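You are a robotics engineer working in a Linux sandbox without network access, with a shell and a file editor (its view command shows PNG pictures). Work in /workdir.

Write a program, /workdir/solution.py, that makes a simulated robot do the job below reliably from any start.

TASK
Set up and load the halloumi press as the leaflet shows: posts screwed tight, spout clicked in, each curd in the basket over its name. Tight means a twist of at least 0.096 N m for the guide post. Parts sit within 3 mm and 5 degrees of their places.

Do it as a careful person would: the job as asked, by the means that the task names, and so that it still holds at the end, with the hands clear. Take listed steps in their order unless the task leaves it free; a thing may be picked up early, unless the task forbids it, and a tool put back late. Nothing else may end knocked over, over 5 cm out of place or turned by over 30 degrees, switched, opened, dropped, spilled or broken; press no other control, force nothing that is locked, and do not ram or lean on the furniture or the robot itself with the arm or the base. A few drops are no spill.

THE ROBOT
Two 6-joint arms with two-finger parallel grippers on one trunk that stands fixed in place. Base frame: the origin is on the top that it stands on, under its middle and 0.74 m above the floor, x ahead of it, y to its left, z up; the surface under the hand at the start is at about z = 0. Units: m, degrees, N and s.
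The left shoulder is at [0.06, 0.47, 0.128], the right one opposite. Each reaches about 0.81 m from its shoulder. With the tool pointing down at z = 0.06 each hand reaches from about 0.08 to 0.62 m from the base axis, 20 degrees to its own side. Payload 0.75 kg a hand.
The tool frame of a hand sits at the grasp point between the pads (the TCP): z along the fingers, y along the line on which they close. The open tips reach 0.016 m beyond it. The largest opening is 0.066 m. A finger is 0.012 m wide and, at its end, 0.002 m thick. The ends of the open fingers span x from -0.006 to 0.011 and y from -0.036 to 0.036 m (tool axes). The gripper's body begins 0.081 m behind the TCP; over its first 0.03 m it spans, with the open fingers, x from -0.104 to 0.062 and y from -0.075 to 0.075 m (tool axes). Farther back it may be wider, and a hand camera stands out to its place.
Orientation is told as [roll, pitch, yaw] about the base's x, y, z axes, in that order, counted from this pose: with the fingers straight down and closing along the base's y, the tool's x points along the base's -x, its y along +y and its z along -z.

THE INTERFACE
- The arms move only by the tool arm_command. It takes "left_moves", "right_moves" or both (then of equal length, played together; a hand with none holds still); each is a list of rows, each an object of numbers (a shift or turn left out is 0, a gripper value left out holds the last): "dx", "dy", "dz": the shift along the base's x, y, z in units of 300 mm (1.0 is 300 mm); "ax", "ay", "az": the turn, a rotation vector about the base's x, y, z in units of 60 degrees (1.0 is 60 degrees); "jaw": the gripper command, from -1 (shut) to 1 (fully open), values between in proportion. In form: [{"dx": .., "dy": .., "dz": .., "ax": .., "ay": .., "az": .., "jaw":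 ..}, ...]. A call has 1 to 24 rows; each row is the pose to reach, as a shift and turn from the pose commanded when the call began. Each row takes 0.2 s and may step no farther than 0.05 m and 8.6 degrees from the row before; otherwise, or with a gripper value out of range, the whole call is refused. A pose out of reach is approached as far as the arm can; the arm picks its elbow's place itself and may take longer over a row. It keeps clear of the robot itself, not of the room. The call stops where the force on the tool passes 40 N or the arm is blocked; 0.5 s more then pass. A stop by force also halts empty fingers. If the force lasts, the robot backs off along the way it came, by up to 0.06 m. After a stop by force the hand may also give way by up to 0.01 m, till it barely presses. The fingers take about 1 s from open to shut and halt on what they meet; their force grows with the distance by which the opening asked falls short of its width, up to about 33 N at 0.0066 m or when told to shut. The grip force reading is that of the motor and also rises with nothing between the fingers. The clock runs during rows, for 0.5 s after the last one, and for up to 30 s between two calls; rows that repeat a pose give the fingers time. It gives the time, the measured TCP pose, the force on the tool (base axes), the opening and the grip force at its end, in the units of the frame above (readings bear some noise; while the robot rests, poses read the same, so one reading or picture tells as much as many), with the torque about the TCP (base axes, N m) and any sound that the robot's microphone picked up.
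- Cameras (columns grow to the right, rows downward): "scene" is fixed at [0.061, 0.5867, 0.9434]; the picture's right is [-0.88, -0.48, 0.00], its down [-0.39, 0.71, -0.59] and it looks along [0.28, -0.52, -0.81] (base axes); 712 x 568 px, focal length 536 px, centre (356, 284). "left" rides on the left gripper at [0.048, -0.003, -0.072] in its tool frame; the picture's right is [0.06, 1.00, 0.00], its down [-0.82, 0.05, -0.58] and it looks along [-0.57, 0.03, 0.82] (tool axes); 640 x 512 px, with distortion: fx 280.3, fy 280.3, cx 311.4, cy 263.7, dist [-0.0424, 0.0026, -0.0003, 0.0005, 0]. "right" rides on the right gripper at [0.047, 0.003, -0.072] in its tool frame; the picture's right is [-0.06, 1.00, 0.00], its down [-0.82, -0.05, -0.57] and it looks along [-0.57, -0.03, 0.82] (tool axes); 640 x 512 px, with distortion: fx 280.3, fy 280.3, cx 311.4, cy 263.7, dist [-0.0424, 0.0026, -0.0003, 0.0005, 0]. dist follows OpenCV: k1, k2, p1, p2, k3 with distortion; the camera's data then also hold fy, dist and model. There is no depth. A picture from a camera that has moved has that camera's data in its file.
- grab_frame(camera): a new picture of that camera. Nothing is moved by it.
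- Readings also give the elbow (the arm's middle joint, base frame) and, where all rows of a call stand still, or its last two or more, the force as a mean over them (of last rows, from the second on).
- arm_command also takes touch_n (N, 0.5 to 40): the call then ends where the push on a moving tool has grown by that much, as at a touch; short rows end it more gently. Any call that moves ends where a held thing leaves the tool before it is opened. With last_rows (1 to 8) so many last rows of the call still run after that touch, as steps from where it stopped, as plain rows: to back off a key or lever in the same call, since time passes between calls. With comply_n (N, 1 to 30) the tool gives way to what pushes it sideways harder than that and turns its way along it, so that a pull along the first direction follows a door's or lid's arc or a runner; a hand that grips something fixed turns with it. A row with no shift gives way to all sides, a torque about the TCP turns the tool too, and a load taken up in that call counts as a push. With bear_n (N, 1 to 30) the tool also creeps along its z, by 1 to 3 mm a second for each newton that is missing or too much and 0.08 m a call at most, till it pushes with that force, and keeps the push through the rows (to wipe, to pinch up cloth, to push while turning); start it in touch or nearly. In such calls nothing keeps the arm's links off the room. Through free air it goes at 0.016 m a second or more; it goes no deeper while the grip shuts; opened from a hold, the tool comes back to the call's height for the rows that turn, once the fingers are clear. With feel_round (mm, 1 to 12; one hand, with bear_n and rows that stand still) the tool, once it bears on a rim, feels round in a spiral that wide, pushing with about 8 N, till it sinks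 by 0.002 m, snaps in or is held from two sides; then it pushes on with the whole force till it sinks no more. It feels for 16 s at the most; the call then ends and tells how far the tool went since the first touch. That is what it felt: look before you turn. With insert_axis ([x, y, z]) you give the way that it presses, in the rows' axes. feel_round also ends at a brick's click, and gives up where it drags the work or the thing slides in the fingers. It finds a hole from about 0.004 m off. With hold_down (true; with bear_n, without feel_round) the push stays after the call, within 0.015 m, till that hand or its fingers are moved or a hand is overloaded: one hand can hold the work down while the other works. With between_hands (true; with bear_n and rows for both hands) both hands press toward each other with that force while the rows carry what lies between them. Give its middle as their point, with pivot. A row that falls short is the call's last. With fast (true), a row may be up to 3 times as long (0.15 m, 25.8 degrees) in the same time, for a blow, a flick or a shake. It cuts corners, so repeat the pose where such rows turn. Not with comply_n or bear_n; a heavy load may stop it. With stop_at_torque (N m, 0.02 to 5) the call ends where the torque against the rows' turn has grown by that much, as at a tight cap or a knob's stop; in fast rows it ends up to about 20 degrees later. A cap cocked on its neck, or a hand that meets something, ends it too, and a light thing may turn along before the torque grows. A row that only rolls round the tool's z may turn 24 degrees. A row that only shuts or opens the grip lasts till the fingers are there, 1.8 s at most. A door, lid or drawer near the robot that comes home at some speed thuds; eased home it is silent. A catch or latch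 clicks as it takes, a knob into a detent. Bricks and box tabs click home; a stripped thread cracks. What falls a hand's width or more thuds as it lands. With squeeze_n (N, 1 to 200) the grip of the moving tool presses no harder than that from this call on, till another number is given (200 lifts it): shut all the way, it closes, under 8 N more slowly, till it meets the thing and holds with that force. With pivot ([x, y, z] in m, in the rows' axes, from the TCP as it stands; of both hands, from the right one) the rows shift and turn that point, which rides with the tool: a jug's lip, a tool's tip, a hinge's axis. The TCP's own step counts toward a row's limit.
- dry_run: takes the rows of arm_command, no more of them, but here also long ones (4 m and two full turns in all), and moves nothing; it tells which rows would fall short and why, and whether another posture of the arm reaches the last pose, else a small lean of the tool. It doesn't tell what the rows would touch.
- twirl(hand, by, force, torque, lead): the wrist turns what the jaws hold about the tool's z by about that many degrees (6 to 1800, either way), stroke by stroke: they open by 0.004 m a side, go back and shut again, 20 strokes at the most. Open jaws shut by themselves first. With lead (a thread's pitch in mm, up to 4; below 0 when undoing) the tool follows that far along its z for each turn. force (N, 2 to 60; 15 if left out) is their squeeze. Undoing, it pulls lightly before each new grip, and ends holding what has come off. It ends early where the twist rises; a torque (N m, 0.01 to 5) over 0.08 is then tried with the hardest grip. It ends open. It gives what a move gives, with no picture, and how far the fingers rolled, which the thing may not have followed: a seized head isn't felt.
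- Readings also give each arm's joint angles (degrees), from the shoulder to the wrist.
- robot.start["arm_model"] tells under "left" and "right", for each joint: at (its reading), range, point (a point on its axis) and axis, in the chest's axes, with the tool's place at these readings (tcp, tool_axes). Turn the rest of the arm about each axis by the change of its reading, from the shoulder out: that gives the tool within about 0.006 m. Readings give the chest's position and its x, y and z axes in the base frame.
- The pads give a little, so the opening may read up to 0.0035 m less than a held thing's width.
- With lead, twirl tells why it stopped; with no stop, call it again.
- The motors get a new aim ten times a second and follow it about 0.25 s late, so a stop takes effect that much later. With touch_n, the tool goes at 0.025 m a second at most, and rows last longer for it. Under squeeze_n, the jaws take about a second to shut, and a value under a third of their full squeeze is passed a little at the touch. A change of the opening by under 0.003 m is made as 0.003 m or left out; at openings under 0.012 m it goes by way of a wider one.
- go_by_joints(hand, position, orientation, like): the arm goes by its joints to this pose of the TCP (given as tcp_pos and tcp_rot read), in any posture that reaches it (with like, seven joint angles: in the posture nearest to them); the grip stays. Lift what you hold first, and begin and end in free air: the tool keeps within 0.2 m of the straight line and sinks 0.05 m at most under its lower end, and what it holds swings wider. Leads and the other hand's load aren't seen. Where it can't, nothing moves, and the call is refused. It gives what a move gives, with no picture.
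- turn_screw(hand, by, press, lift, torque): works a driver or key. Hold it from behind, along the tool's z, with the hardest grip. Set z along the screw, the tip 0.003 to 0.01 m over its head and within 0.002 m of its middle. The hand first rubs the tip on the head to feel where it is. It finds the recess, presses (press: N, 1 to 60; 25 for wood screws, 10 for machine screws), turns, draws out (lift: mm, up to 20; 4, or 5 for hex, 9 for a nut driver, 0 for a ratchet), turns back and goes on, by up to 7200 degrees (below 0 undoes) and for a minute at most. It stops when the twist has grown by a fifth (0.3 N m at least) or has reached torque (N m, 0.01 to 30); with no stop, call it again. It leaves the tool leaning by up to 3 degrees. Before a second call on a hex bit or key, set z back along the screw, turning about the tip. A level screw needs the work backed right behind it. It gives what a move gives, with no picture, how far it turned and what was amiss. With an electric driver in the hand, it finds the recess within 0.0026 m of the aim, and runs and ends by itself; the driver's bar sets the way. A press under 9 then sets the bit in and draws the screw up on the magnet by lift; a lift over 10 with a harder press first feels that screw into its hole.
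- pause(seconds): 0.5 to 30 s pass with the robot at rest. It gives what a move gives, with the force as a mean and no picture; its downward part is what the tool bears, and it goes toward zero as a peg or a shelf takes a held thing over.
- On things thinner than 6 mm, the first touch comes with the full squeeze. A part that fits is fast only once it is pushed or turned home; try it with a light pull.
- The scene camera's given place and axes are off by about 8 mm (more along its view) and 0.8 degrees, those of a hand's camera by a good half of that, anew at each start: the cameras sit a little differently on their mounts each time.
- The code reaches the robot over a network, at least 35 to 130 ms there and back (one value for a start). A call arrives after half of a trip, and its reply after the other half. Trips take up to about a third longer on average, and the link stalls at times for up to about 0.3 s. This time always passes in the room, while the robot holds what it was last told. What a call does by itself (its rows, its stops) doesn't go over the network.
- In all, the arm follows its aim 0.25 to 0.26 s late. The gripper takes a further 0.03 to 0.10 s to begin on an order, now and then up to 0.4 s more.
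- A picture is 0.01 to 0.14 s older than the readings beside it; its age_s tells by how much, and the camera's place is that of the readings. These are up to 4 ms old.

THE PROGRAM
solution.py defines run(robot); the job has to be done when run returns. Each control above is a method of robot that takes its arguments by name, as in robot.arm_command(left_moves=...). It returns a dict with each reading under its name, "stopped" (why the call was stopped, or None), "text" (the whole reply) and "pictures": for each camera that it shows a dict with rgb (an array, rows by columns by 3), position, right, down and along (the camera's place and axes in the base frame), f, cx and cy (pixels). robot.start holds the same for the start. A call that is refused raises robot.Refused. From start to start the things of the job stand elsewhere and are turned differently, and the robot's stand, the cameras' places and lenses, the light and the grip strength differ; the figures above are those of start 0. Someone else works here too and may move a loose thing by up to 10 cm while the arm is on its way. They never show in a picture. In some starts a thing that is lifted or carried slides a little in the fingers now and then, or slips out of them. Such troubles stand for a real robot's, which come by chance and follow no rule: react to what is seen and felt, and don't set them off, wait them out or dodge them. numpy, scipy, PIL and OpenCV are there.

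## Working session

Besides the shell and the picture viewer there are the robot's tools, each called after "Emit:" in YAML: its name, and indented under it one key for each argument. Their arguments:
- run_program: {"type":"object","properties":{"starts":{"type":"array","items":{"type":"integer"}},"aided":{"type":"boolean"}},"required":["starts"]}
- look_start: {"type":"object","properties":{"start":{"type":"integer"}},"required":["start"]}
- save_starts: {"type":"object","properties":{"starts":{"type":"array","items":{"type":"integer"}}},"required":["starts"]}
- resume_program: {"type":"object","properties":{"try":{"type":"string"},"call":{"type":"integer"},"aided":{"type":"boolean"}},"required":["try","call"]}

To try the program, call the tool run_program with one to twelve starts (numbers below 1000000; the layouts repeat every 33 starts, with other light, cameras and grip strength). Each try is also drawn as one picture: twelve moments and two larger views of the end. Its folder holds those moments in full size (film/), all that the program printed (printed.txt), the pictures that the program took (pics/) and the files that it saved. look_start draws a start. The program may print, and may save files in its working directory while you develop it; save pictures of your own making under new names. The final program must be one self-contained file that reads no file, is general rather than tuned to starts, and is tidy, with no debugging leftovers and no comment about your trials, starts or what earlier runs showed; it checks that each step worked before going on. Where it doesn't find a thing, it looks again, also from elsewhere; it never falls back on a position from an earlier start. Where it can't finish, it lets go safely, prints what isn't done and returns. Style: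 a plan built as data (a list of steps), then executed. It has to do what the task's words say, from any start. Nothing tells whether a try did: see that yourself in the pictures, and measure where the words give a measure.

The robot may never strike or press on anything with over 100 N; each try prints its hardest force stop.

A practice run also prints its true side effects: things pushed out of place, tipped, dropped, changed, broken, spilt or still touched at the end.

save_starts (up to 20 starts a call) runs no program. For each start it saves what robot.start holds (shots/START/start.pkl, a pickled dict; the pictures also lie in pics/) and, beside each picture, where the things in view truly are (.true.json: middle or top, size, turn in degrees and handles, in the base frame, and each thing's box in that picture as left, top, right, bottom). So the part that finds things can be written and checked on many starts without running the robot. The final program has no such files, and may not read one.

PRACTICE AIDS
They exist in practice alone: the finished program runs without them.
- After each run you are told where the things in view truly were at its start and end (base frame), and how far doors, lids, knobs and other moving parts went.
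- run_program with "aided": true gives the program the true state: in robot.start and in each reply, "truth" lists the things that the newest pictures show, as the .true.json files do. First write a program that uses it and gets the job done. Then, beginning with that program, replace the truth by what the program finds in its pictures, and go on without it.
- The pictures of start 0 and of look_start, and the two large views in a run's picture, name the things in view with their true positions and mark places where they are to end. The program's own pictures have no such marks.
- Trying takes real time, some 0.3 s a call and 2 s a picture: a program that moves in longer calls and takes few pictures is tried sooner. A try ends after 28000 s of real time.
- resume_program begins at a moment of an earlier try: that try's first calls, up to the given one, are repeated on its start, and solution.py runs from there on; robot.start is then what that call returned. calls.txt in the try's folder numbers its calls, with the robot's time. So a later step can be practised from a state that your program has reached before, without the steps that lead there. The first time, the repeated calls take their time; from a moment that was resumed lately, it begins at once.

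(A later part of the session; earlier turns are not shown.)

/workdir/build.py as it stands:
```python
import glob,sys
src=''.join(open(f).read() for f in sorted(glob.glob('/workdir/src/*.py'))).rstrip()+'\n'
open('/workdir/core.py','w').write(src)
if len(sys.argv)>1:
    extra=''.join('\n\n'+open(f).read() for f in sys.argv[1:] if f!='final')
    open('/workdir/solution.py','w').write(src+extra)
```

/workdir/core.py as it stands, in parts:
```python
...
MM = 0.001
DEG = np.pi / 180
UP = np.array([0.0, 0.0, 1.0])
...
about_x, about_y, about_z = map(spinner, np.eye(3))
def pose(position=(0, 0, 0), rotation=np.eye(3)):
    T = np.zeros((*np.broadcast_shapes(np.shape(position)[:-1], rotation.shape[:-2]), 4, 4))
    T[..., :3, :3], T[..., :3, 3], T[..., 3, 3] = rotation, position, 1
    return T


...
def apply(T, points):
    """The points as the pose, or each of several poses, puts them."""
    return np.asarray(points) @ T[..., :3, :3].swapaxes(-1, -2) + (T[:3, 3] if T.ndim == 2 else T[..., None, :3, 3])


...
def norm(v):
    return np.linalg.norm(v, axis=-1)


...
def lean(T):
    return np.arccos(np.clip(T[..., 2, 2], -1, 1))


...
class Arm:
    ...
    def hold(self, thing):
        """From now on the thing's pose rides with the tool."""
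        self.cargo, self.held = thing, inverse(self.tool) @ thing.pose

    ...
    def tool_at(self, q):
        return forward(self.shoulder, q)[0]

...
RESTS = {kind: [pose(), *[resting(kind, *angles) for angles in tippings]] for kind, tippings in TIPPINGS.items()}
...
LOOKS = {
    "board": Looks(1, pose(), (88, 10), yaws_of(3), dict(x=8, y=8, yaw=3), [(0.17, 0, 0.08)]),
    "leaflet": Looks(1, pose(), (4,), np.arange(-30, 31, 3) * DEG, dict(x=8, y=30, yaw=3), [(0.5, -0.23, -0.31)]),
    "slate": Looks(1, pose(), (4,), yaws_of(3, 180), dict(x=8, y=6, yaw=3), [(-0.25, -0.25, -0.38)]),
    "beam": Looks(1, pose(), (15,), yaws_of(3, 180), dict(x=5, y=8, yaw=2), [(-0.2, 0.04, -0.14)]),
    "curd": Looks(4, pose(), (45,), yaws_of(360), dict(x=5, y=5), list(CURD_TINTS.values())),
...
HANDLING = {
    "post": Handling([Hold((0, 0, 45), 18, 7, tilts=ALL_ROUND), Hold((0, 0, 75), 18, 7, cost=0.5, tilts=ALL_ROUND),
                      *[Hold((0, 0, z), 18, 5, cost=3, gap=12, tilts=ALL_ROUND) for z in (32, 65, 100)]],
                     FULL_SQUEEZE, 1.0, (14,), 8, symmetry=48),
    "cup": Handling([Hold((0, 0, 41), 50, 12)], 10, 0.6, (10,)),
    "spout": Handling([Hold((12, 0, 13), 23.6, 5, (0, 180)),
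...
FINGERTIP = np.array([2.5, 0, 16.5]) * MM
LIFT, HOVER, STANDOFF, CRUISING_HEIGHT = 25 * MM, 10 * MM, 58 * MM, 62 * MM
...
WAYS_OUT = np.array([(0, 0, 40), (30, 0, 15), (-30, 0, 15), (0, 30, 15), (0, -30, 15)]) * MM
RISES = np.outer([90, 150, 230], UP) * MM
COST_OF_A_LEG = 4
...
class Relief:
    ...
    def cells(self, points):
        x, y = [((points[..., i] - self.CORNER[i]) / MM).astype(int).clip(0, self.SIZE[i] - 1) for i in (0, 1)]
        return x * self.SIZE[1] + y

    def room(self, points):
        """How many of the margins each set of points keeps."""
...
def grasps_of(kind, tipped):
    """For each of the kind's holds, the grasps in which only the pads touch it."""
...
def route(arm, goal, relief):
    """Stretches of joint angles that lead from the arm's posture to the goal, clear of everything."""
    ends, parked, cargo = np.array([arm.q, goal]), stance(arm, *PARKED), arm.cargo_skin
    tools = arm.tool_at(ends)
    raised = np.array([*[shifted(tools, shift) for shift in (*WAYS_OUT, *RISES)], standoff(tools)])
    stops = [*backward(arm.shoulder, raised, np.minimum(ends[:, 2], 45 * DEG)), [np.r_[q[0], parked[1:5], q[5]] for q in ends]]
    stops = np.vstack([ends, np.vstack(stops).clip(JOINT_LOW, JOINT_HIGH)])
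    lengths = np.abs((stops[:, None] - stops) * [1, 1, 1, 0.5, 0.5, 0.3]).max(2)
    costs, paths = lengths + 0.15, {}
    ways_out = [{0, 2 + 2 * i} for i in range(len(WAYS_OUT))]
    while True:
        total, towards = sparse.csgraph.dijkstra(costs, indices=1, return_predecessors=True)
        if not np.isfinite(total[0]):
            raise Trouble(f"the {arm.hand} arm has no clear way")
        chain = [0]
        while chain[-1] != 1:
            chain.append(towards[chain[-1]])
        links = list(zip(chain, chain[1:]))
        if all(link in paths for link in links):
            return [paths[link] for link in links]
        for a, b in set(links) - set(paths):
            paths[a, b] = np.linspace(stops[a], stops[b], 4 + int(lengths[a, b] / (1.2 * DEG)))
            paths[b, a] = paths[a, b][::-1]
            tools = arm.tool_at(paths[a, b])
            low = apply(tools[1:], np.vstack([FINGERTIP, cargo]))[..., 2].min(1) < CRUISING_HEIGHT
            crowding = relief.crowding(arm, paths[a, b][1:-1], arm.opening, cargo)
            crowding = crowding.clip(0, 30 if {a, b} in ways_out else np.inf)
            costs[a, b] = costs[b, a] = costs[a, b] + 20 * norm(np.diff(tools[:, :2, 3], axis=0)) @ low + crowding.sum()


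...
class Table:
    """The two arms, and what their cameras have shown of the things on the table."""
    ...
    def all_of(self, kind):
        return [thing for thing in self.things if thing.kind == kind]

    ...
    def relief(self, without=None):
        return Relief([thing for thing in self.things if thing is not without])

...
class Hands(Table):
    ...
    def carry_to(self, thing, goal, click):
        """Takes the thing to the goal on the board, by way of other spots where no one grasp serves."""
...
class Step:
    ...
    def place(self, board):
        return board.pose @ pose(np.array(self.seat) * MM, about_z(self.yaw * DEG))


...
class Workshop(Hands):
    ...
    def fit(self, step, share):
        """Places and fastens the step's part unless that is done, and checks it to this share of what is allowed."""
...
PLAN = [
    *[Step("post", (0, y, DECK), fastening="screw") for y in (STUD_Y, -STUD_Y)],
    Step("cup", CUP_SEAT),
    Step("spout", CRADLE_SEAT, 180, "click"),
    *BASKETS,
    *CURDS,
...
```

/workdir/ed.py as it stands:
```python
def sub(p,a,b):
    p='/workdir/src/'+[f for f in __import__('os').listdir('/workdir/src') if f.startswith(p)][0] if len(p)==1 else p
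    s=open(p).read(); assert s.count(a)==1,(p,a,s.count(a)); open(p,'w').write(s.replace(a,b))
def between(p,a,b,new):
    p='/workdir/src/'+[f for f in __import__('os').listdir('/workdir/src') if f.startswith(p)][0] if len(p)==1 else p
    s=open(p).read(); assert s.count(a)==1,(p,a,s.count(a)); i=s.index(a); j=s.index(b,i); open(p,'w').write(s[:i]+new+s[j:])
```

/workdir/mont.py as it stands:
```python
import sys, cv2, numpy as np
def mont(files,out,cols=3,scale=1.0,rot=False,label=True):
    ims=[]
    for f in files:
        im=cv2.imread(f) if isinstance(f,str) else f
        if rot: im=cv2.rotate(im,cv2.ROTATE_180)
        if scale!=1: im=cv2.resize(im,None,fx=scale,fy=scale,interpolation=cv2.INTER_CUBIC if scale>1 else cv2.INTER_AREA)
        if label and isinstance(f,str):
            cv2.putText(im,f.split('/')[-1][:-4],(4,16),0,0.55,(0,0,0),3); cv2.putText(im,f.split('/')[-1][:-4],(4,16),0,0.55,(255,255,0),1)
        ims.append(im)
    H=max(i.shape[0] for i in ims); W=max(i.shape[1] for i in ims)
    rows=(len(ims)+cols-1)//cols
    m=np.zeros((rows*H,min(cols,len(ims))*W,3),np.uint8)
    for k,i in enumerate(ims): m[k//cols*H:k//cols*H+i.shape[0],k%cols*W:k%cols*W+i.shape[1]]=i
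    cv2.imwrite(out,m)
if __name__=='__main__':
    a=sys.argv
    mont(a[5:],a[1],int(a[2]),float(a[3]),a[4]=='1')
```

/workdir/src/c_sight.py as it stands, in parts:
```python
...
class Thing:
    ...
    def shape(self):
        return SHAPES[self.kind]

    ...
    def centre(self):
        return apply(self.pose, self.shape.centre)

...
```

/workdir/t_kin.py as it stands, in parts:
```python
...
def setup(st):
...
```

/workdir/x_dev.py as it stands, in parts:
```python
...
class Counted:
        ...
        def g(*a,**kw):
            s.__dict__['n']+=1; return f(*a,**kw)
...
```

```bash
cd /workdir && sed -n 290,560p src/h_workshop.py
```

```text
    def bring(self, leg):
        """Carries the held thing to its target and lowers it there; where it is held up, a little to one side."""
        arm, kind = leg.arm, leg.arm.cargo.kind
        gates = np.array(HANDLING[kind].gates if leg.final else [6]) * MM
        way = UP + HANDLING[kind].slant * leg.target[:3, 0]
        self.travel(arm, backward(arm.shoulder, shifted(leg.target, (gates[0] + HOVER) * way) @ inverse(arm.held)))
        if not any(self.descend(leg, self.aim(leg) @ pose(aside), gates, way) for aside in DODGES):
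            raise Trouble(f"the {kind} doesn't go down into its place")

    def let_go(self):
        """Opens the fingers and draws the hand back, by the first way that is within its reach."""
        arm, opening = self.busy
        arm.load, arm.cargo, self.carried = 0.0, None, None
        arm.relax()
        arm.grip(opening)
        self.busy = None
        for shift in ((standoff(arm.tool) - arm.tool)[:3, 3], -STANDOFF * arm.tool[:3, 2], 0.4 * STANDOFF * UP):
            if arm.line(arm.tool, shifted(arm.tool, shift)) is not None:
                return arm.glide(shifted(arm.tool, shift), 0.3)

    def set_down(self, leg, origin):
        """Lifts the held thing clear and sets it down on the table: where it was taken, or else on a free spot."""
        arm, relief = leg.arm, self.relief(leg.arm.cargo)
        if not np.isfinite(relief.crowding(arm, arm.q[None], arm.opening, arm.cargo_skin)):
            with contextlib.suppress(Trouble):
                arm.glide(shifted(arm.tool, (HANDLING[origin.kind].gates[0] * MM + HOVER) * UP), 0.25)
        back = [replace(leg, target=origin.pose, final=False)] * (not origin.placed)
        for way in back + ways_down(leg, origin.kind, free_spots(origin, relief), relief)[:2]:
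            with contextlib.suppress(Trouble):
                if arm.holding:
                    return self.bring(way)
        raise Trouble(f"the {origin.kind} can't be set down")

    def free_hands(self):
        """Sets down what is held and draws the hand back. What has slipped out is to be looked for under it."""
        if self.carried:
            leg, origin = self.carried
            if leg.arm.holding:
                self.set_down(leg, origin)
            else:
                thing, below = leg.arm.cargo, leg.arm.tool[:3, 3] * [1, 1, 0]
                ends = [end for end in (origin, replace(origin, pose=leg.target, placed=leg.final))
                        if norm((end.centre - below)[:2]) < 0.06]
                end = (*ends, Thing(thing.kind, shifted(LOOKS[thing.kind].rest, below)))[0]
                thing.pose, thing.placed, thing.lost = end.pose, end.placed, True
        if self.busy:
            self.let_go()

    def carry_to(self, thing, goal, click):
        """Takes the thing to the goal on the board, by way of other spots where no one grasp serves."""
        for _ in range(6):
            relief = self.relief(thing)
            leg = first_leg(self.arms, thing, goal, relief)
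            if leg.cost > 3 * COST_OF_A_LEG:
                leg = first_leg(self.arms, thing, goal, relief, free_spots(thing, relief))
            if leg.arm is None:
                break
            self.take(thing, leg)
            self.bring(leg)
            if leg.final and click:
                leg.arm.press(HARDEST_PRESS)
                if not leg.arm.clicked:
                    raise Trouble(f"the {thing.kind} doesn't click in")
            thing.placed = leg.final
            if leg.final:
                return
            self.let_go()
        raise Trouble(f"no hand can bring the {thing.kind} to its place")

    def rehearse(self, arm, post, stroke, stretches):
        """Makes the stroke with open fingers. Gives it so corrected that the post keeps its place
        between them, and for each stretch the twist that is no more than the joints' friction."""
        arm.settle(shifted(stroke[0], self.sight(arm, post)[:3, 3]), STROKE_PINCH)
        seen, idle = [self.sight(arm, post)[:3, 3]], []
        path = backward(arm.shoulder, shifted(stroke, seen[0]))
        for stretch in stretches:
            arm.drive(path[stretch], relax=False)
            idle.append(arm.twist)
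            seen.append(self.sight(arm, post)[:3, 3])
        arm.follow(path[::-1])
        drift = np.polynomial.polynomial.polyfit([0] + [stretch[-1] for stretch in stretches], seen, 2)
        drift = np.polynomial.polynomial.polyval(np.arange(len(stroke)), drift).T
        return shifted(stroke, drift - drift[0]), idle

    def screw(self, post):
        """Turns the post on its stud, stroke by stroke, till it keeps resisting with more than the twist that is asked."""
        arm, stroke = best_stroke(self.arms, pose(post.pose[:3, 3]), self.relief(post))
        sweep, resisted = (len(stroke) - 1) * STROKE_STEP, []
        stretches = np.array_split(np.arange(1, len(stroke)), max(round(sweep / 35), 2))
        self.approach(arm, shifted(stroke[0], post.pose[:3, 3]), STROKE_OPENING)
        self.busy = arm, STROKE_OPENING
        stroke, idle = self.rehearse(arm, post, stroke, stretches)
        for _ in range(MOST_TURNING // sweep):
            before, tools = post.centre, shifted(stroke, self.sight(arm, post)[:3, 3])
            if norm((post.centre - before)[:2]) > 4 * MM:
                arm.balk("its strokes drag the board along")
            path = backward(arm.shoulder, tools)
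            arm.settle(tools[0], STROKE_PINCH)
            self.close_on(arm, post, POST_WIDTH * MM)
            for stretch, friction in zip(stretches, idle):
                arm.drive(path[stretch], free=False, relax=False)
                resisted.append(arm.twist - friction > TIGHT)
                if sum(resisted[-4:]) >= 3:
                    return
            arm.grip(STROKE_OPENING)
            arm.follow(path[::-1])
        raise Trouble("the post doesn't get tight")

    def stand_down(self):
        """Lets go of what is held and parks both arms, as far as that can be done."""
        for action in (self.free_hands, self.free_hands, *[functools.partial(self.park, arm) for arm in self.arms]):
            with contextlib.suppress(Trouble):
                action()


# ------------------------------------------------------------------- the steps

ALLOWED_SHIFT, ALLOWED_TURN = 3 * MM, 5 * DEG
SHARES = (0.75, 0.8, 0.85, 0.9, 0.95, 1, 1, 1, 1, 1)


@dataclass(frozen=True)
class Step:
    """A part, its seat and heading on the board in millimetres and degrees, how it is made fast there,
    and the steps whose parts it covers."""
    kind: str
    seat: tuple
    yaw: float = 0.0
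    fastening: str = ""
    covers: tuple = ()

    def __str__(self):
        return f"the {self.kind} at {self.seat[1]:+.0f} mm along the board"

    def place(self, board):
        return board.pose @ pose(np.array(self.seat) * MM, about_z(self.yaw * DEG))


def misfit(thing, place):
    """How far the thing is from the place, as a share of what the task allows.
    A shift that its guides or its support rule out is likely an error of sight, and counts for less."""
    miss, sideways = inverse(place) @ thing.pose, 0.7 if HANDLING[thing.kind].guided else 1
    shift = apply(miss, thing.shape.centre) - thing.shape.centre
    shift *= [sideways, sideways, 1 if shift[2] > 0 else 0.5]
    return max(norm(shift) / ALLOWED_SHIFT, max(lean(miss), np.arcsin(abs(miss[1, 0])) * thing.turns) / ALLOWED_TURN)


class Workshop(Hands):
    """Does the steps and checks them."""

    def __init__(self, robot):
        super().__init__(robot)
        self.parts, self.seated = {}, set()

    def choose(self, step):
        """The part that suits the step and is the easiest to bring."""
        flavour = self.names[step.seat[1]] if step.kind == "curd" else ""
        loose = [thing for thing in self.all_of(step.kind) if thing not in self.parts.values() and thing.flavour == flavour]
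        goal = step.place(self.board)
        return min(loose, key=lambda thing: (first_leg(self.arms, thing, goal, self.relief(thing)).cost,
                                             abs(thing.centre[1])))

    def goal(self, step):
        """The step's place; for a part that stands free on another, halfway between that and the other's middle."""
        place = step.place(self.board)
        for below in step.covers if not HANDLING[step.kind].guided else ():
            place = shifted(place, (self.parts[below].centre - place[:3, 3]) * [0.5, 0.5, 0])
        return place

    def tighten(self, step):
        """Screws the post down. That may walk the board, which is looked at anew."""
        post = self.parts[step]
        try:
            self.screw(post)
        finally:
            walk, post.pose = (post.pose - step.place(self.board))[:3, 3], step.place(self.board)
            self.move_board(pose(walk))
        self.seated.add(step)
        self.let_go()
        self.locate_board()

    def measure(self, step, count):
        """The misfit of the step's part, against the board, in pictures from so many sides."""
        thing = self.parts[step]
        views = self.look_at(replace(thing, pose=step.place(self.board)).marks, count, 0.16)
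        self.move_board(self.board_shift(views, thing))
        for view in views:
            view.stand_at(inverse(self.board_shift([view], thing)) @ view.tool)
        thing.pose = step.place(self.board)
        thing.lost = not self.refit(thing, views, [ASKEW, PERCHED])
        return np.inf if thing.lost else misfit(thing, step.place(self.board))

    def fit(self, step, share):
        """Places and fastens the step's part unless that is done, and checks it to this share of what is allowed."""
        for thing in self.all_of(step.kind):
            if thing.lost:
                self.find_again(thing)
        thing = self.parts[step] = self.parts.get(step) or self.choose(step)
        for below in step.covers if not thing.placed else ():
            self.complete(below, SHARES[3:])
        if not thing.placed or not (step in self.seated or step.fastening == "screw"):
            self.seated.discard(step)
            self.carry_to(thing, self.goal(step), step.fastening == "click")
            if step.fastening != "screw":
                self.seated.add(step)
            self.let_go()
        if step not in self.seated:
            self.tighten(step)
        if all(self.measure(step, count) > share for count in (2, 4)):
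            if not step.fastening:
                self.seated.discard(step)
            raise Trouble(f"the {thing.kind} doesn't sit in its place")

    def complete(self, step, shares=SHARES):
        """Does the step. After trouble it frees the hands, looks at the board anew and tries again."""
        trouble = None
        for share in shares:
            try:
                if trouble:
                    self.free_hands()
                    self.locate_board()
                return self.fit(step, share)
            except Trouble as reason:
                trouble = reason
        raise Defeat(trouble)


# ------------------------------------------------------------------- the plan

def layer(kind, height, below=None):
    """A step for each of the board's rings, each one covering that of the layer below."""
    return [Step(kind, (0, y, height), covers=(below[i],) if below else ()) for i, y in enumerate(RING_Y)]


BEAM_SEAT = DECK + BASKET_FLOOR + CURD_HEIGHT + FOLLOWER_HEIGHT
BASKETS = layer("basket", DECK)
CURDS = layer("curd", DECK + BASKET_FLOOR, BASKETS)
FOLLOWERS = layer("follower", DECK + BASKET_FLOOR + CURD_HEIGHT, CURDS)
PLAN = [
    *[Step("post", (0, y, DECK), fastening="screw") for y in (STUD_Y, -STUD_Y)],
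    Step("cup", CUP_SEAT),
    Step("spout", CRADLE_SEAT, 180, "click"),
    *BASKETS,
    *CURDS,
    *FOLLOWERS,
    Step("beam", (0, 0, BEAM_SEAT), covers=tuple(FOLLOWERS)),
    *[Step("weight", (0, y, BEAM_SEAT + BEAM_TOP)) for y in (PEG_Y, -PEG_Y)],
]


def run(robot):
    shop, left = Workshop(robot), list(PLAN)
    try:
        shop.survey()
        shop.read_names()
        while left:
            shop.complete(left[0])
            left.pop(0)
    except (Trouble, Defeat) as reason:
        print(f"Stopped, for {reason}. Not done: {'; '.join(map(str, left))}.")
    finally:
        shop.stand_down()
```

```bash
cd /workdir && cat t_find.py && cat t_kin.py && cat dv.py
```

```text
import os; os.environ['OMP_NUM_THREADS']='1'; os.environ['OPENBLAS_NUM_THREADS']='1'
from dv import *
import sys
cv2.setNumThreads(1)
for s in map(int,sys.argv[1:]):
    t0=time.time(); arms,views=load(s)
    for a in arms.values(): a.table_tint=np.zeros(3,np.float32); learn_table_tint(a,[v for v in views if v.arm is a])
    M={}; _f=core.fit_near
    def f(*a):
        t,m=_f(*a); M[t]=m; return t,m
    core.fit_near=f
    th=find_things(views,dict.fromkeys(('board','leaflet','slate'),1),[]); th+=find_things(views,{k:LOOKS[k].count for k in HANDLING},th)
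    core.fit_near=_f
    old=pickle.load(open(f'v/things{s}.pkl','rb')); out=[]
    for k,T in old:
        c=apply(T,SHAPES[k].centre); d=[(norm(t.centre-c),M[t]) for t in th if t.kind==k]
        e,m=min(d,default=(9,0))
        if e>.003 or k in('board','spout') or (k=='follower' and m<.75): out.append('%s %.1f m%.2f'%(k,e*1e3,m))
    fake=max([(m,t.kind) for t,m in M.items() if t.kind in HANDLING and not any(overlaps(t,o) for o in th)],default=(0,""))
    print(s,len(th),'%.0fs'%(time.time()-t0),'; '.join(out),'| best fake %.2f %s'%fake,flush=True)
# offline kinematic dry run of the whole plan: perfect moves, perfect sight
from dv import *
import sys, traceback
class R: pass
def send(a,c,**o):
    c=np.array(c); a.calls[0]+=1
    assert len(c)<=23,len(c)
    a.command=c[-1]; a.clicked=True; a.reply={'stopped':None,'text':'snap',a.hand+'_moment':[0,0,0.3*(a.jaw==0)]}
def drive(a,t,free=True,relax=True):
    send(a,list(t)+[t[-1]]*4*relax); a.reading=t[-1]-a.offsets
    if a.cargo: a.cargo.pose=a.tool@a.held
    if not within_limits(t,5.5*DEG): LOG.append('LIMIT %s'%np.round(t[np.argmax(strain(t))]/DEG))
def grip(a,o,s=200): a.jaw=min(o,WIDEST); a.opening=a.jaw if o>0 else .017
Arm.send,Arm.drive,Arm.grip,Arm.look=send,drive,grip,lambda a:types.SimpleNamespace(stand_at=lambda T:0,tool=np.eye(4))
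Table.refit=lambda s,t,v,*a,**k:True
Table.board_shift=lambda s,*a,**k:np.eye(4)
Workshop.fit_in_hand=lambda *a:None
Workshop.close_on=lambda s,a,t,w:(a.grip(0),setattr(a,'opening',w))
_take=Workshop.take
def take(s,t,leg):
    LOG.append('%s%d/%d(%.0f)'%(leg.arm.hand[0].upper(),lean(-t.pose@leg.grasp.tool)/DEG+.5,lean(-leg.target@leg.grasp.tool)/DEG+.5,leg.cost)+('' if leg.final else '>[%.2f %.2f]>'%tuple(leg.target[:2,3]))); _take(s,t,leg)
Workshop.take=take
_bs=best_stroke
def bs(*a):
    arm,S=_bs(*a); LOG.append('screw%s%d/%d'%(arm.hand[0].upper(),lean(-S[0])/DEG+.5,5*len(S)-5)); return arm,S
core.best_stroke=bs
K={'plain curd':'plain','mint curd':'mint','chilli curd':'chilli'}
def setup(st):
    A,V=load(st); del V
    s=Workshop.__new__(Workshop); s.arms=list(A.values()); s.parts={}; s.seated=set(); s.carried=s.busy=None
    s.names=dict(zip(RING_Y,('plain','mint','plain','chilli'))); calls=[0]
    for a in s.arms: a.calls=calls; a.cargo=None; a.shunned=[]; a.clicked=False; a.friction=FRICTION; a.load=0; a.jaw=a.opening=WIDEST; a.reading=stance(a,*PARKED)-a.offsets
    s.things=[Thing(k,T) for k,T in pickle.load(open(f'v/things{st}.pkl','rb'))]
    TR=[t for t in truth(st) if t['name'] in K]; left=['plain','plain','mint','chilli']
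    for t in s.all_of('curd'):
        for x in TR:
            if norm(np.array(x['centre'])[:2]-t.centre[:2])<.02 and not t.flavour: t.flavour=K[x['name']]; left.remove(t.flavour)
    for t in s.all_of('curd'):
        if not t.flavour: t.flavour=left.pop()
    return s
if __name__=='__main__':
  for st in map(int,sys.argv[1:]):
    SHOP=s=setup(st); t0=time.time(); out=[]; LOG=[]
    for step in PLAN:
        LOG.clear()
        try: s.fit(step,.75)
        except (Trouble,Defeat) as e:
            LOG.append('FAIL<%s @%s>'%(e,'/'.join(f.name for f in traceback.extract_tb(e.__traceback__)[2:5])))
            t=s.parts[step]; s.seated.add(step)
            t.pose=step.place(s.board); t.placed=True; s.carried=s.busy=None
            for a in s.arms: a.reading=stance(a,*PARKED)-a.offsets; a.jaw=a.opening=WIDEST; a.cargo=None
        txt=step.kind[:4]+':'+''.join(LOG)
        if 'FAIL' in txt or 'LIMIT' in txt or step.kind in('post','beam','spout') or any('(%d)'%c in txt for c in range(13,99)): out.append(txt)
    print(st,'%.0fs'%(time.time()-t0),s.arms[0].calls,*out,flush=True)
import pickle, types, json, glob, time
from core import *
import core
np.set_printoptions(precision=2,suppress=True,linewidth=170)
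def unpack(D):
    arms={}
    for h,d in D['arms'].items():
        a=Arm.__new__(Arm); a.__dict__.update(d); arms[h]=a
    views=[]
    for d in D['views']:
        v=View.__new__(View); v.__dict__.update(d); v.arm=arms[d['arm']]; v.rgb=cv2.imdecode(d['rgb'],1)
        v.colour=cv2.GaussianBlur(v.rgb.astype(np.float32),(0,0),0.6)@OPPONENT.T; v.locate(); views.append(v)
    return arms,views
def load(s):
    f=sorted(glob.glob(f'/workdir/runs/*_start{s}/survey.pkl'))[-1]
    return unpack(pickle.load(open(f,'rb')))
def truth(s):
    out={}
    for f in glob.glob(f'/workdir/shots/{s%33}/pics/*.true.json'):
        d=json.load(open(f))
        for t in (d if isinstance(d,list) else d.get('things',d)):
            p=t['centre']; out[(t['name'],tuple(np.round(p,2)))]=t
    return list(out.values())
def overlay(v,items,scale=3,half=None,others=(),flip=True,centre=None):
    P=[v.project(apply(T,s.points[v.outline(s,T,others)])) for s,T in items]
    A=np.vstack(P) if sum(map(len,P)) else np.array([[320,256.]])
    if half is None: x0,y0,w,h=0,0,640,512
    else:
        c=(A.min(0)+A.max(0))/2 if centre is None else centre; x0=int(np.clip(c[0]-half,0,640-2*half)); y0=int(np.clip(c[1]-half,0,512-2*half)); w=h=2*half
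    im=cv2.resize(v.rgb[y0:y0+h,x0:x0+w,::-1],None,fx=scale,fy=scale,interpolation=cv2.INTER_CUBIC)
    for p in P:
        for u in (p-[x0,y0]+.5)*scale-.5: cv2.circle(im,(int(round(u[0]*8)),int(round(u[1]*8))),7 if scale>1.4 else 3,(255,255,0),-1,cv2.LINE_AA,3)
    return cv2.rotate(im,cv2.ROTATE_180) if flip else im
from mont import mont
def state(run,n):
    d=pickle.load(open(f'/workdir/state/{run}_{n}.pkl','rb')); arms=[]
    for s in d['arms']:
        a=Arm.__new__(Arm); a.__dict__.update(s); arms.append(a)
    return arms,[Thing(**t) for t in d['things']]
def pic_view(arms,f,opening=0.066):
    j=json.load(open(f.replace('.png','.json'))); a=arms[0 if 'left' in f.split('/')[-1] else 1]
    j['rgb']=np.ascontiguousarray(cv2.imread(f)[:,:,::-1]); a.opening=opening
    return View(a,j,camera_pose(j))
```

```bash
cd /workdir && python3 build.py && sed -i 's/^def grip(a,o,s=200):/def grip(a,o,**k):/' t_kin.py && export OMP_NUM_THREADS=1 OPENBLAS_NUM_THREADS=1 && (timeout 550 python3 t_find.py 0 1 2 3 4 5 6 7 8 9 10 11 12 13 14 15 16 17 18 19 20 21 22 23 24 25 26 27 28 29 30 31 32 > /tmp/find.txt 2>&1 & timeout 550 python3 t_kin.py 0 13 31 32 22 5 7 > /tmp/kin.txt 2>&1; wait); cat /tmp/find.txt /tmp/kin.txt
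```

```text
0 22 31s board 0.7 m0.98; spout 0.7 m0.99 | best fake 0.00 
1 22 28s board 0.6 m0.98; spout 1.3 m0.99; basket 3.2 m0.93 | best fake 0.38 spout
2 22 29s board 0.3 m0.71; spout 0.8 m0.89; follower 0.9 m0.69 | best fake 0.26 weight
3 22 28s board 0.5 m0.98; spout 0.3 m1.10 | best fake 0.34 spout
4 22 25s board 0.2 m0.95; curd 3.3 m0.87; spout 0.4 m1.03 | best fake 0.39 spout
5 22 27s board 0.5 m1.00; spout 0.3 m0.82 | best fake 0.54 spout
6 22 29s board 0.1 m0.83; spout 0.5 m0.89 | best fake 0.49 spout
7 22 27s board 0.5 m0.80; spout 0.8 m1.01; follower 0.5 m0.73 | best fake 0.46 spout
8 22 30s board 0.1 m1.01; spout 0.3 m0.86 | best fake 0.42 spout
9 22 29s board 0.2 m0.77; spout 0.2 m0.84 | best fake 0.44 spout
10 22 29s board 0.1 m0.99; spout 0.3 m0.89 | best fake 0.52 spout
11 22 30s board 1.0 m1.05; spout 1.0 m1.09 | best fake 0.54 spout
12 22 29s board 0.3 m0.56; spout 0.7 m0.84; follower 0.1 m0.74 | best fake 0.00 
13 22 30s board 1.1 m0.88; spout 0.8 m0.86 | best fake 0.32 weight
14 22 27s board 0.3 m0.76; spout 0.3 m0.97 | best fake 0.52 spout
15 22 27s board 0.1 m1.00; spout 0.4 m0.94 | best fake 0.00 
16 22 25s board 0.1 m0.99; spout 0.2 m0.90 | best fake 0.00 
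17 22 25s board 0.1 m0.76; spout 0.8 m0.77 | best fake 0.55 spout
18 22 27s board 0.6 m0.70; follower 1.8 m0.74; spout 0.7 m0.77 | best fake 0.00 
0 31s [730] post:R39/54(7)screwL0/240 post:R28/66(8)screwR0/240 spou:R24/24(7) beam:R16/16(8)
13 45s [751] post:R10/10(12)>[0.03 -0.21]>L46/48(7)screwL0/240 post:R10/84(9)screwR40/120 spou:L16/16(6) curd:R0/0(13)>[0.30 -0.08]>L48/48(9) beam:L32/32(9)
31 44s [755] post:R15/78(10)screwL0/240 post:R27/26(20)>[0.11 -0.17]>R40/54(7)screwR0/240 spou:L24/24(6) beam:L32/32(9)
32 25s [698] post:R15/78(9)screwR0/240 post:R11/84(11)screwL0/240 spou:L0/0(12)>[0.15 0.04]>R0/0(7) beam:R8/8(7)
22 29s [737] post:R34/60(8)screwL40/120 post:R10/84(10)screwR0/240 spou:L48/48(11) beam:R32/32(8)
5 28s [734] post:R27/66(9)screwL0/240 post:R22/72(8)screwR0/240 spou:L16/16(11) beam:L24/24(8)
7 47s [750] post:R9/8(12)>[0.21 -0.20]>L40/54(7)screwL0/240 post:R22/72(8)screwR30/120 spou:L25/25(20)>[0.19 0.13]>L8/8(5) beam:L16/16(7)
```

```bash
cd /workdir && cat lg.sh && grep -n "left the tool\|BALK\|TROUBLE\|GIVEN" runs/031_start13/log.txt runs/031_start5/log.txt runs/031_start21/log.txt | cut -c1-260
```

```text
lg () 
{ 
    awk -v a=$2 -v b=$3 '{n=substr($1,2)+0; if(n>=a&&n<=b)print}' runs/$1/log.txt | awk '{$1=$1};1' | cut -c1-230
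}
runs/031_start13/log.txt:20:[99] TROUBLE step 0 the post isn't where it was
runs/031_start13/log.txt:247:[445]    BALK left stopped in row 7 (left hand): the held thing left the tool; the commanded pose is now the measured one q [-69.9  28.7  49.8   7.6 100.5  96.1] tcp [253.9  15.6 221.4] w 20.3 f 0.1 F [-2.4  4.  -2.1] M [-0.06, -0.
runs/031_start13/log.txt:248:[445]    !! stopped in row 7 (left hand): the held thing left the tool; the commanded pose is now the measured one
runs/031_start13/log.txt:249:[445] TROUBLE step 2 the left arm was stopped: stopped in row 7 (left hand): the held thing left the tool; the commanded pose is now the measured one
runs/031_start13/log.txt:253:[447]    BALK left the cup isn't seen in its fingers q [-69.9  37.6  65.7   8.3  76.6  93.5] tcp [266.4 -11.4  60.4] w 0.0 f 2.7 F [-1.   1.3 -0.9] M [0.13, 0.01, -0.05]
runs/031_start13/log.txt:264:[698] GIVEN UP 2 a cup isn't found
runs/031_start5/log.txt:106:[216]    BALK left stopped in row 6 (left hand): the held thing left the tool; the commanded pose is now the measured one q [-35.9  32.8  50.4   0.1  97.8   1.1] tcp [470.7 172.9 182.2] w 0.0 f 24.4 F [-0.3  0.2  0.4] M [-0.04, -0.0
runs/031_start5/log.txt:107:[216]    !! stopped in row 6 (left hand): the held thing left the tool; the commanded pose is now the measured one
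runs/031_start5/log.txt:108:[216] TROUBLE step 0 the left arm was stopped: stopped in row 6 (left hand): the held thing left the tool; the commanded pose is now the measured one
runs/031_start5/log.txt:443:[802]    BALK left stopped in row 10 (left hand): the held thing left the tool; the commanded pose is now the measured one q [-81.9  37.9  67.8 -25.3  50.4  50.5] tcp [  80.  -138.2   76.7] w 32.0 f 0.0 F [ 0.2 -1.6 -0.6] M [0.02, -
runs/031_start5/log.txt:444:[802]    !! stopped in row 10 (left hand): the held thing left the tool; the commanded pose is now the measured one
runs/031_start5/log.txt:445:[802] TROUBLE step 9 the left arm was stopped: stopped in row 10 (left hand): the held thing left the tool; the commanded pose is now the measured one
runs/031_start5/log.txt:449:[804]    BALK left the curd isn't seen in its fingers q [-81.8  38.8  68.8 -25.8  49.1  51. ] tcp [  80.6 -137.2   63.5] w 0.0 f 4.8 F [-0.8  1.6 -1.7] M [-0.1, -0.02, -0.04]
runs/031_start5/log.txt:497:[937] TROUBLE step 9 the curd doesn't sit in its place
runs/031_start5/log.txt:510:[967] TROUBLE step 9 the fingers didn't close on the curd
runs/031_start5/log.txt:762:[1458]    BALK left stopped in row 6 (left hand): the held thing left the tool; the commanded pose is now the measured one q [-87.5   2.  105.1  33.5  58.7 -73. ] tcp [171.8  60.  169.4] w 0.0 f 24.5 F [ 0.2  1.9 -2. ] M [-0.07, -0.
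runs/031_start5/log.txt:763:[1458]    !! stopped in row 6 (left hand): the held thing left the tool; the commanded pose is now the measured one
runs/031_start5/log.txt:764:[1458] TROUBLE step 16 the left arm was stopped: stopped in row 6 (left hand): the held thing left the tool; the commanded pose is now the measured one
runs/031_start21/log.txt:244:[427]    BALK left stopped in row 5 (left hand): the held thing left the tool; the commanded pose is now the measured one q [-59.8  27.2  77.    0.1  75.6   6.3] tcp [302.8  54.   91.6] w 0.0 f 24.6 F [-0.5 -0.2  0. ] M [0.07, 0.09
runs/031_start21/log.txt:245:[427]    !! stopped in row 5 (left hand): the held thing left the tool; the commanded pose is now the measured one
runs/031_start21/log.txt:246:[427] TROUBLE step 3 the left arm was stopped: stopped in row 5 (left hand): the held thing left the tool; the commanded pose is now the measured one
runs/031_start21/log.txt:667:[1272]    BALK right the beam isn't seen in its fingers q [ 80.5   6.6 120.4 -41.1  47.5  93.6] tcp [ 217.1 -116.6   66.3] w 11.0 f 32.4 F [-1.3  1.2 -2.5] M [-0.04, -0.05, -0.09]
runs/031_start21/log.txt:668:[1272] TROUBLE step 16 the right arm was stopped: the beam isn't seen in its fingers
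```

```bash
cd /workdir && grep -l "left the tool" runs/*/log.txt | head -30; grep -h "left the tool" runs/0{27,28,29,30,31}_*/log.txt | grep BALK | cut -c1-250; ls runs/031_start13 | head -30
```

```text
runs/027_start21/log.txt
runs/028_start21/log.txt
runs/028_start5/log.txt
runs/031_start13/log.txt
runs/031_start21/log.txt
runs/031_start5/log.txt
[445]    BALK left stopped in row 7 (left hand): the held thing left the tool; the commanded pose is now the measured one q [-69.9  28.7  49.8   7.6 100.5  96.1] tcp [253.9  15.6 221.4] w 20.3 f 0.1 F [-2.4  4.  -2.1] M [-0.06, -0.09, 0.01]
[427]    BALK left stopped in row 5 (left hand): the held thing left the tool; the commanded pose is now the measured one q [-59.8  27.2  77.    0.1  75.6   6.3] tcp [302.8  54.   91.6] w 0.0 f 24.6 F [-0.5 -0.2  0. ] M [0.07, 0.09, -0.03]
[216]    BALK left stopped in row 6 (left hand): the held thing left the tool; the commanded pose is now the measured one q [-35.9  32.8  50.4   0.1  97.8   1.1] tcp [470.7 172.9 182.2] w 0.0 f 24.4 F [-0.3  0.2  0.4] M [-0.04, -0.06, 0.0]
[802]    BALK left stopped in row 10 (left hand): the held thing left the tool; the commanded pose is now the measured one q [-81.9  37.9  67.8 -25.3  50.4  50.5] tcp [  80.  -138.2   76.7] w 32.0 f 0.0 F [ 0.2 -1.6 -0.6] M [0.02, -0.03, 0.05]
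[1458]    BALK left stopped in row 6 (left hand): the held thing left the tool; the commanded pose is now the measured one q [-87.5   2.  105.1  33.5  58.7 -73. ] tcp [171.8  60.  169.4] w 0.0 f 24.5 F [ 0.2  1.9 -2. ] M [-0.07, -0.03, -0.04]
calls.txt
drives.pkl
film
film.png
fits.pkl
log.txt
ov
pics
printed.txt
solution.py
survey.pkl
```

```bash
cd /workdir && cat > t_hgt.py <<'EOF'
# offline: height and tilt of the cargo along routes
import t_kin
from t_kin import *
H=[]
_go=Table.go
def go(s,arm,goal):
    if not arm.cargo: return _go(s,arm,goal)
    rel=s.relief(arm.cargo); P=np.vstack(route(arm,goal,rel)); T=arm.tool_at(P); C=T@arm.held
    low=apply(T,arm.cargo_skin)[...,2].min(1); mid=apply(C,arm.cargo.shape.centre[None])[:,0]
    floor=rel.layers[0][rel.cells(mid)]*MM
    w=np.r_[0,np.abs(np.diff(P,axis=0)).max(1)]+1e-9
    H.append((arm.cargo.kind,np.average(low-floor,weights=w),(low-floor).max(),lean(C).max()/DEG,w.sum()/DEG,rel.room(apply(T,arm.cargo_skin))[3:-3].min(initial=5)))
    _go(s,arm,goal)
Table.go=go
t_kin.LOG=[]
for st in map(int,sys.argv[1:]):
    s=setup(st)
    for step in PLAN:
        try: s.fit(step,.75)
        except (Trouble,Defeat) as e: print(st,step,e); break
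for k in HANDLING:
    A=np.array([h[1:] for h in H if h[0]==k])
    print('%-9s n %d mean drop %.0f  max drop mean %.0f max %.0f  tilt mean %.0f max %.0f  length %.0f room %s'%(k,len(A),A[:,0].mean()*1e3,A[:,1].mean()*1e3,A[:,1].max()*1e3,A[:,2].mean(),A[:,2].max(),A[:,3].mean(),np.bincount(A[:,4].astype(int),minlength=6)))
EOF
export OMP_NUM_THREADS=1 OPENBLAS_NUM_THREADS=1; (python3 t_hgt.py 0 13 31 5 > /tmp/a.txt 2>&1 & python3 t_hgt.py 32 22 7 21 > /tmp/b.txt 2>&1; wait); cat /tmp/a.txt /tmp/b.txt
```

```text
post      n 10 mean drop 107  max drop mean 170 max 254  tilt mean 96 max 115  length 140 room [0 0 0 1 0 9]
cup       n 4 mean drop 130  max drop mean 227 max 249  tilt mean 4 max 9  length 112 room [0 0 0 2 2 0]
spout     n 4 mean drop 104  max drop mean 154 max 273  tilt mean 4 max 7  length 93 room [0 0 0 0 0 4]
basket    n 17 mean drop 147  max drop mean 237 max 263  tilt mean 15 max 41  length 152 room [0 0 1 4 8 4]
curd      n 17 mean drop 138  max drop mean 213 max 292  tilt mean 15 max 38  length 130 room [ 0  0  0  0  4 13]
follower  n 16 mean drop 145  max drop mean 243 max 309  tilt mean 7 max 43  length 109 room [0 0 0 2 5 9]
beam      n 4 mean drop 164  max drop mean 241 max 254  tilt mean 12 max 46  length 121 room [0 0 0 0 0 4]
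weight    n 9 mean drop 151  max drop mean 227 max 291  tilt mean 27 max 51  length 166 room [0 0 0 0 0 9]
post      n 9 mean drop 97  max drop mean 154 max 268  tilt mean 94 max 95  length 113 room [0 0 0 1 2 6]
cup       n 4 mean drop 107  max drop mean 174 max 214  tilt mean 2 max 6  length 114 room [0 0 0 3 1 0]
spout     n 7 mean drop 112  max drop mean 154 max 271  tilt mean 12 max 54  length 133 room [0 0 0 0 1 6]
basket    n 19 mean drop 135  max drop mean 210 max 282  tilt mean 9 max 40  length 124 room [0 0 1 4 9 5]
curd      n 16 mean drop 144  max drop mean 226 max 281  tilt mean 14 max 53  length 127 room [ 0  0  0  0  3 13]
follower  n 18 mean drop 123  max drop mean 203 max 304  tilt mean 11 max 46  length 124 room [ 0  0  0  1  6 11]
beam      n 4 mean drop 170  max drop mean 253 max 255  tilt mean 9 max 32  length 89 room [0 0 0 0 0 4]
weight    n 8 mean drop 168  max drop mean 255 max 292  tilt mean 18 max 35  length 148 room [0 0 0 0 0 8]
```

```bash
cd /workdir && python3 - <<'EOF'
from ed import *
sub('g','RISES = np.outer([90, 150, 230], UP) * MM','RISES = np.outer([50, 90, 130, 170, 230], UP) * MM')
sub('g','''            low = apply(tools[1:], np.vstack([FINGERTIP, cargo]))[..., 2].min(1) < CRUISING_HEIGHT
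            crowding = relief.crowding(arm, paths[a, b][1:-1], arm.opening, cargo)
            crowding = crowding.clip(0, 30 if {a, b} in ways_out else np.inf)
            costs[a, b] = costs[b, a] = costs[a, b] + 20 * norm(np.diff(tools[:, :2, 3], axis=0)) @ low + crowding.sum()
''','''            heights = apply(tools[1:], np.vstack([FINGERTIP, cargo]))[..., 2].min(1)
            skimming = 20 * norm(np.diff(tools[:, :2, 3], axis=0)) @ (heights < CRUISING_HEIGHT)
            soaring = 60 * np.mean(heights ** 2) * lengths[a, b] * bool(arm.cargo)
            crowding = relief.crowding(arm, paths[a, b][1:-1], arm.opening, cargo)
            crowding = crowding.clip(0, 30 if {a, b} in ways_out else np.inf).sum()
            costs[a, b] = costs[b, a] = costs[a, b] + skimming + soaring + crowding
''')
sub('g','lead from the arm\'s posture to the goal, clear of everything."""','lead from the arm\'s posture to the goal, clear of everything, with a load kept low."""')
EOF
python3 build.py; export OMP_NUM_THREADS=1 OPENBLAS_NUM_THREADS=1; time (python3 t_hgt.py 0 13 31 5 > /tmp/a.txt 2>&1 & python3 t_hgt.py 32 22 7 21 > /tmp/b.txt 2>&1; wait); cat /tmp/a.txt /tmp/b.txt
```

```text
post      n 10 mean drop 85  max drop mean 138 max 238  tilt mean 96 max 114  length 135 room [0 0 0 1 2 7]
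cup       n 4 mean drop 95  max drop mean 156 max 249  tilt mean 4 max 9  length 92 room [0 0 0 1 2 1]
spout     n 4 mean drop 80  max drop mean 101 max 114  tilt mean 4 max 7  length 86 room [0 0 0 0 0 4]
basket    n 17 mean drop 133  max drop mean 220 max 263  tilt mean 13 max 41  length 145 room [0 0 1 6 8 2]
curd      n 17 mean drop 122  max drop mean 190 max 292  tilt mean 13 max 38  length 120 room [0 0 0 3 5 9]
follower  n 16 mean drop 128  max drop mean 206 max 261  tilt mean 6 max 24  length 103 room [ 0  0  0  2 11  3]
beam      n 4 mean drop 142  max drop mean 207 max 228  tilt mean 12 max 46  length 118 room [0 0 0 0 2 2]
weight    n 9 mean drop 140  max drop mean 206 max 261  tilt mean 23 max 50  length 155 room [0 0 0 0 5 4]
post      n 9 mean drop 88  max drop mean 140 max 206  tilt mean 94 max 95  length 108 room [0 0 0 1 3 5]
cup       n 4 mean drop 72  max drop mean 108 max 131  tilt mean 2 max 6  length 100 room [0 0 0 1 3 0]
spout     n 7 mean drop 105  max drop mean 143 max 271  tilt mean 12 max 55  length 131 room [0 0 0 0 1 6]
basket    n 19 mean drop 119  max drop mean 187 max 269  tilt mean 7 max 24  length 115 room [ 0  0  1  5 11  2]
curd      n 16 mean drop 127  max drop mean 201 max 254  tilt mean 11 max 53  length 117 room [ 0  0  0  0  6 10]
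follower  n 18 mean drop 110  max drop mean 181 max 259  tilt mean 11 max 46  length 120 room [ 0  0  0  2 10  6]
beam      n 4 mean drop 136  max drop mean 205 max 254  tilt mean 1 max 4  length 75 room [0 0 0 0 1 3]
weight    n 8 mean drop 140  max drop mean 219 max 233  tilt mean 13 max 19  length 135 room [0 0 0 0 4 4]
real	3m51.083s
user	7m8.648s
sys	0m9.928s
```

```bash
cd /workdir && cat > t_right.py <<'EOF'
# offline: can a tipped thing be brought to its place?
import t_kin
from t_kin import *
rng=np.random.default_rng(int(sys.argv[1]))
t_kin.LOG=LOG=[]
for kind in sys.argv[2:]:
    t0=time.time(); G=grasps_of(kind,True); print(kind,'groups',[(g[0].hold.point,len(g)) for g in G],'%.0fs'%(time.time()-t0),flush=True)
    for ri,rest in enumerate(RESTS[kind]):
        if np.allclose(rest,LOOKS[kind].rest): continue
        out=[]
        for trial in range(4):
            st=int(rng.integers(33)); s=setup(st); step=[p for p in PLAN if p.kind==kind][int(rng.integers(LOOKS[kind].count))]
            t=s.all_of(kind)[0]; rel=s.relief(t)
            while True:
                T=pose((rng.uniform(.12,.55),rng.uniform(-.35,.35),0),about_z(rng.uniform(0,7)))@rest
                if rel.room(apply(T,t.shape.skin[::5])[None]*[1,1,0]+4*MM*UP)[0]>=3: break
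            t.pose=T; LOG.clear(); t0=time.time()
            try: s.carry_to(t,step.place(s.board),False); r='ok'
            except Trouble as e: r='FAIL %s'%e
            out.append('   st%d (%.2f %.2f) %s %s %.0fs'%(st,*T[:2,3],''.join(LOG),r,time.time()-t0))
        print(' rest',ri,'lean %.0f'%(lean(rest)/DEG)); print('\n'.join(out),flush=True)
EOF
export OMP_NUM_THREADS=1 OPENBLAS_NUM_THREADS=1; (timeout 570 python3 t_right.py 1 cup basket curd post > /tmp/a.txt 2>&1 & timeout 570 python3 t_right.py 2 follower weight spout beam > /tmp/b.txt 2>&1; wait); cat /tmp/a.txt /tmp/b.txt
```

```text
cup groups [((0, 0, 41), 12), ((0, 0, 22), 60)] 0s
follower groups [((0, 0, 23), 12), ((0, 0, 24), 36), ((0, 0, 4), 60)] 0s
```

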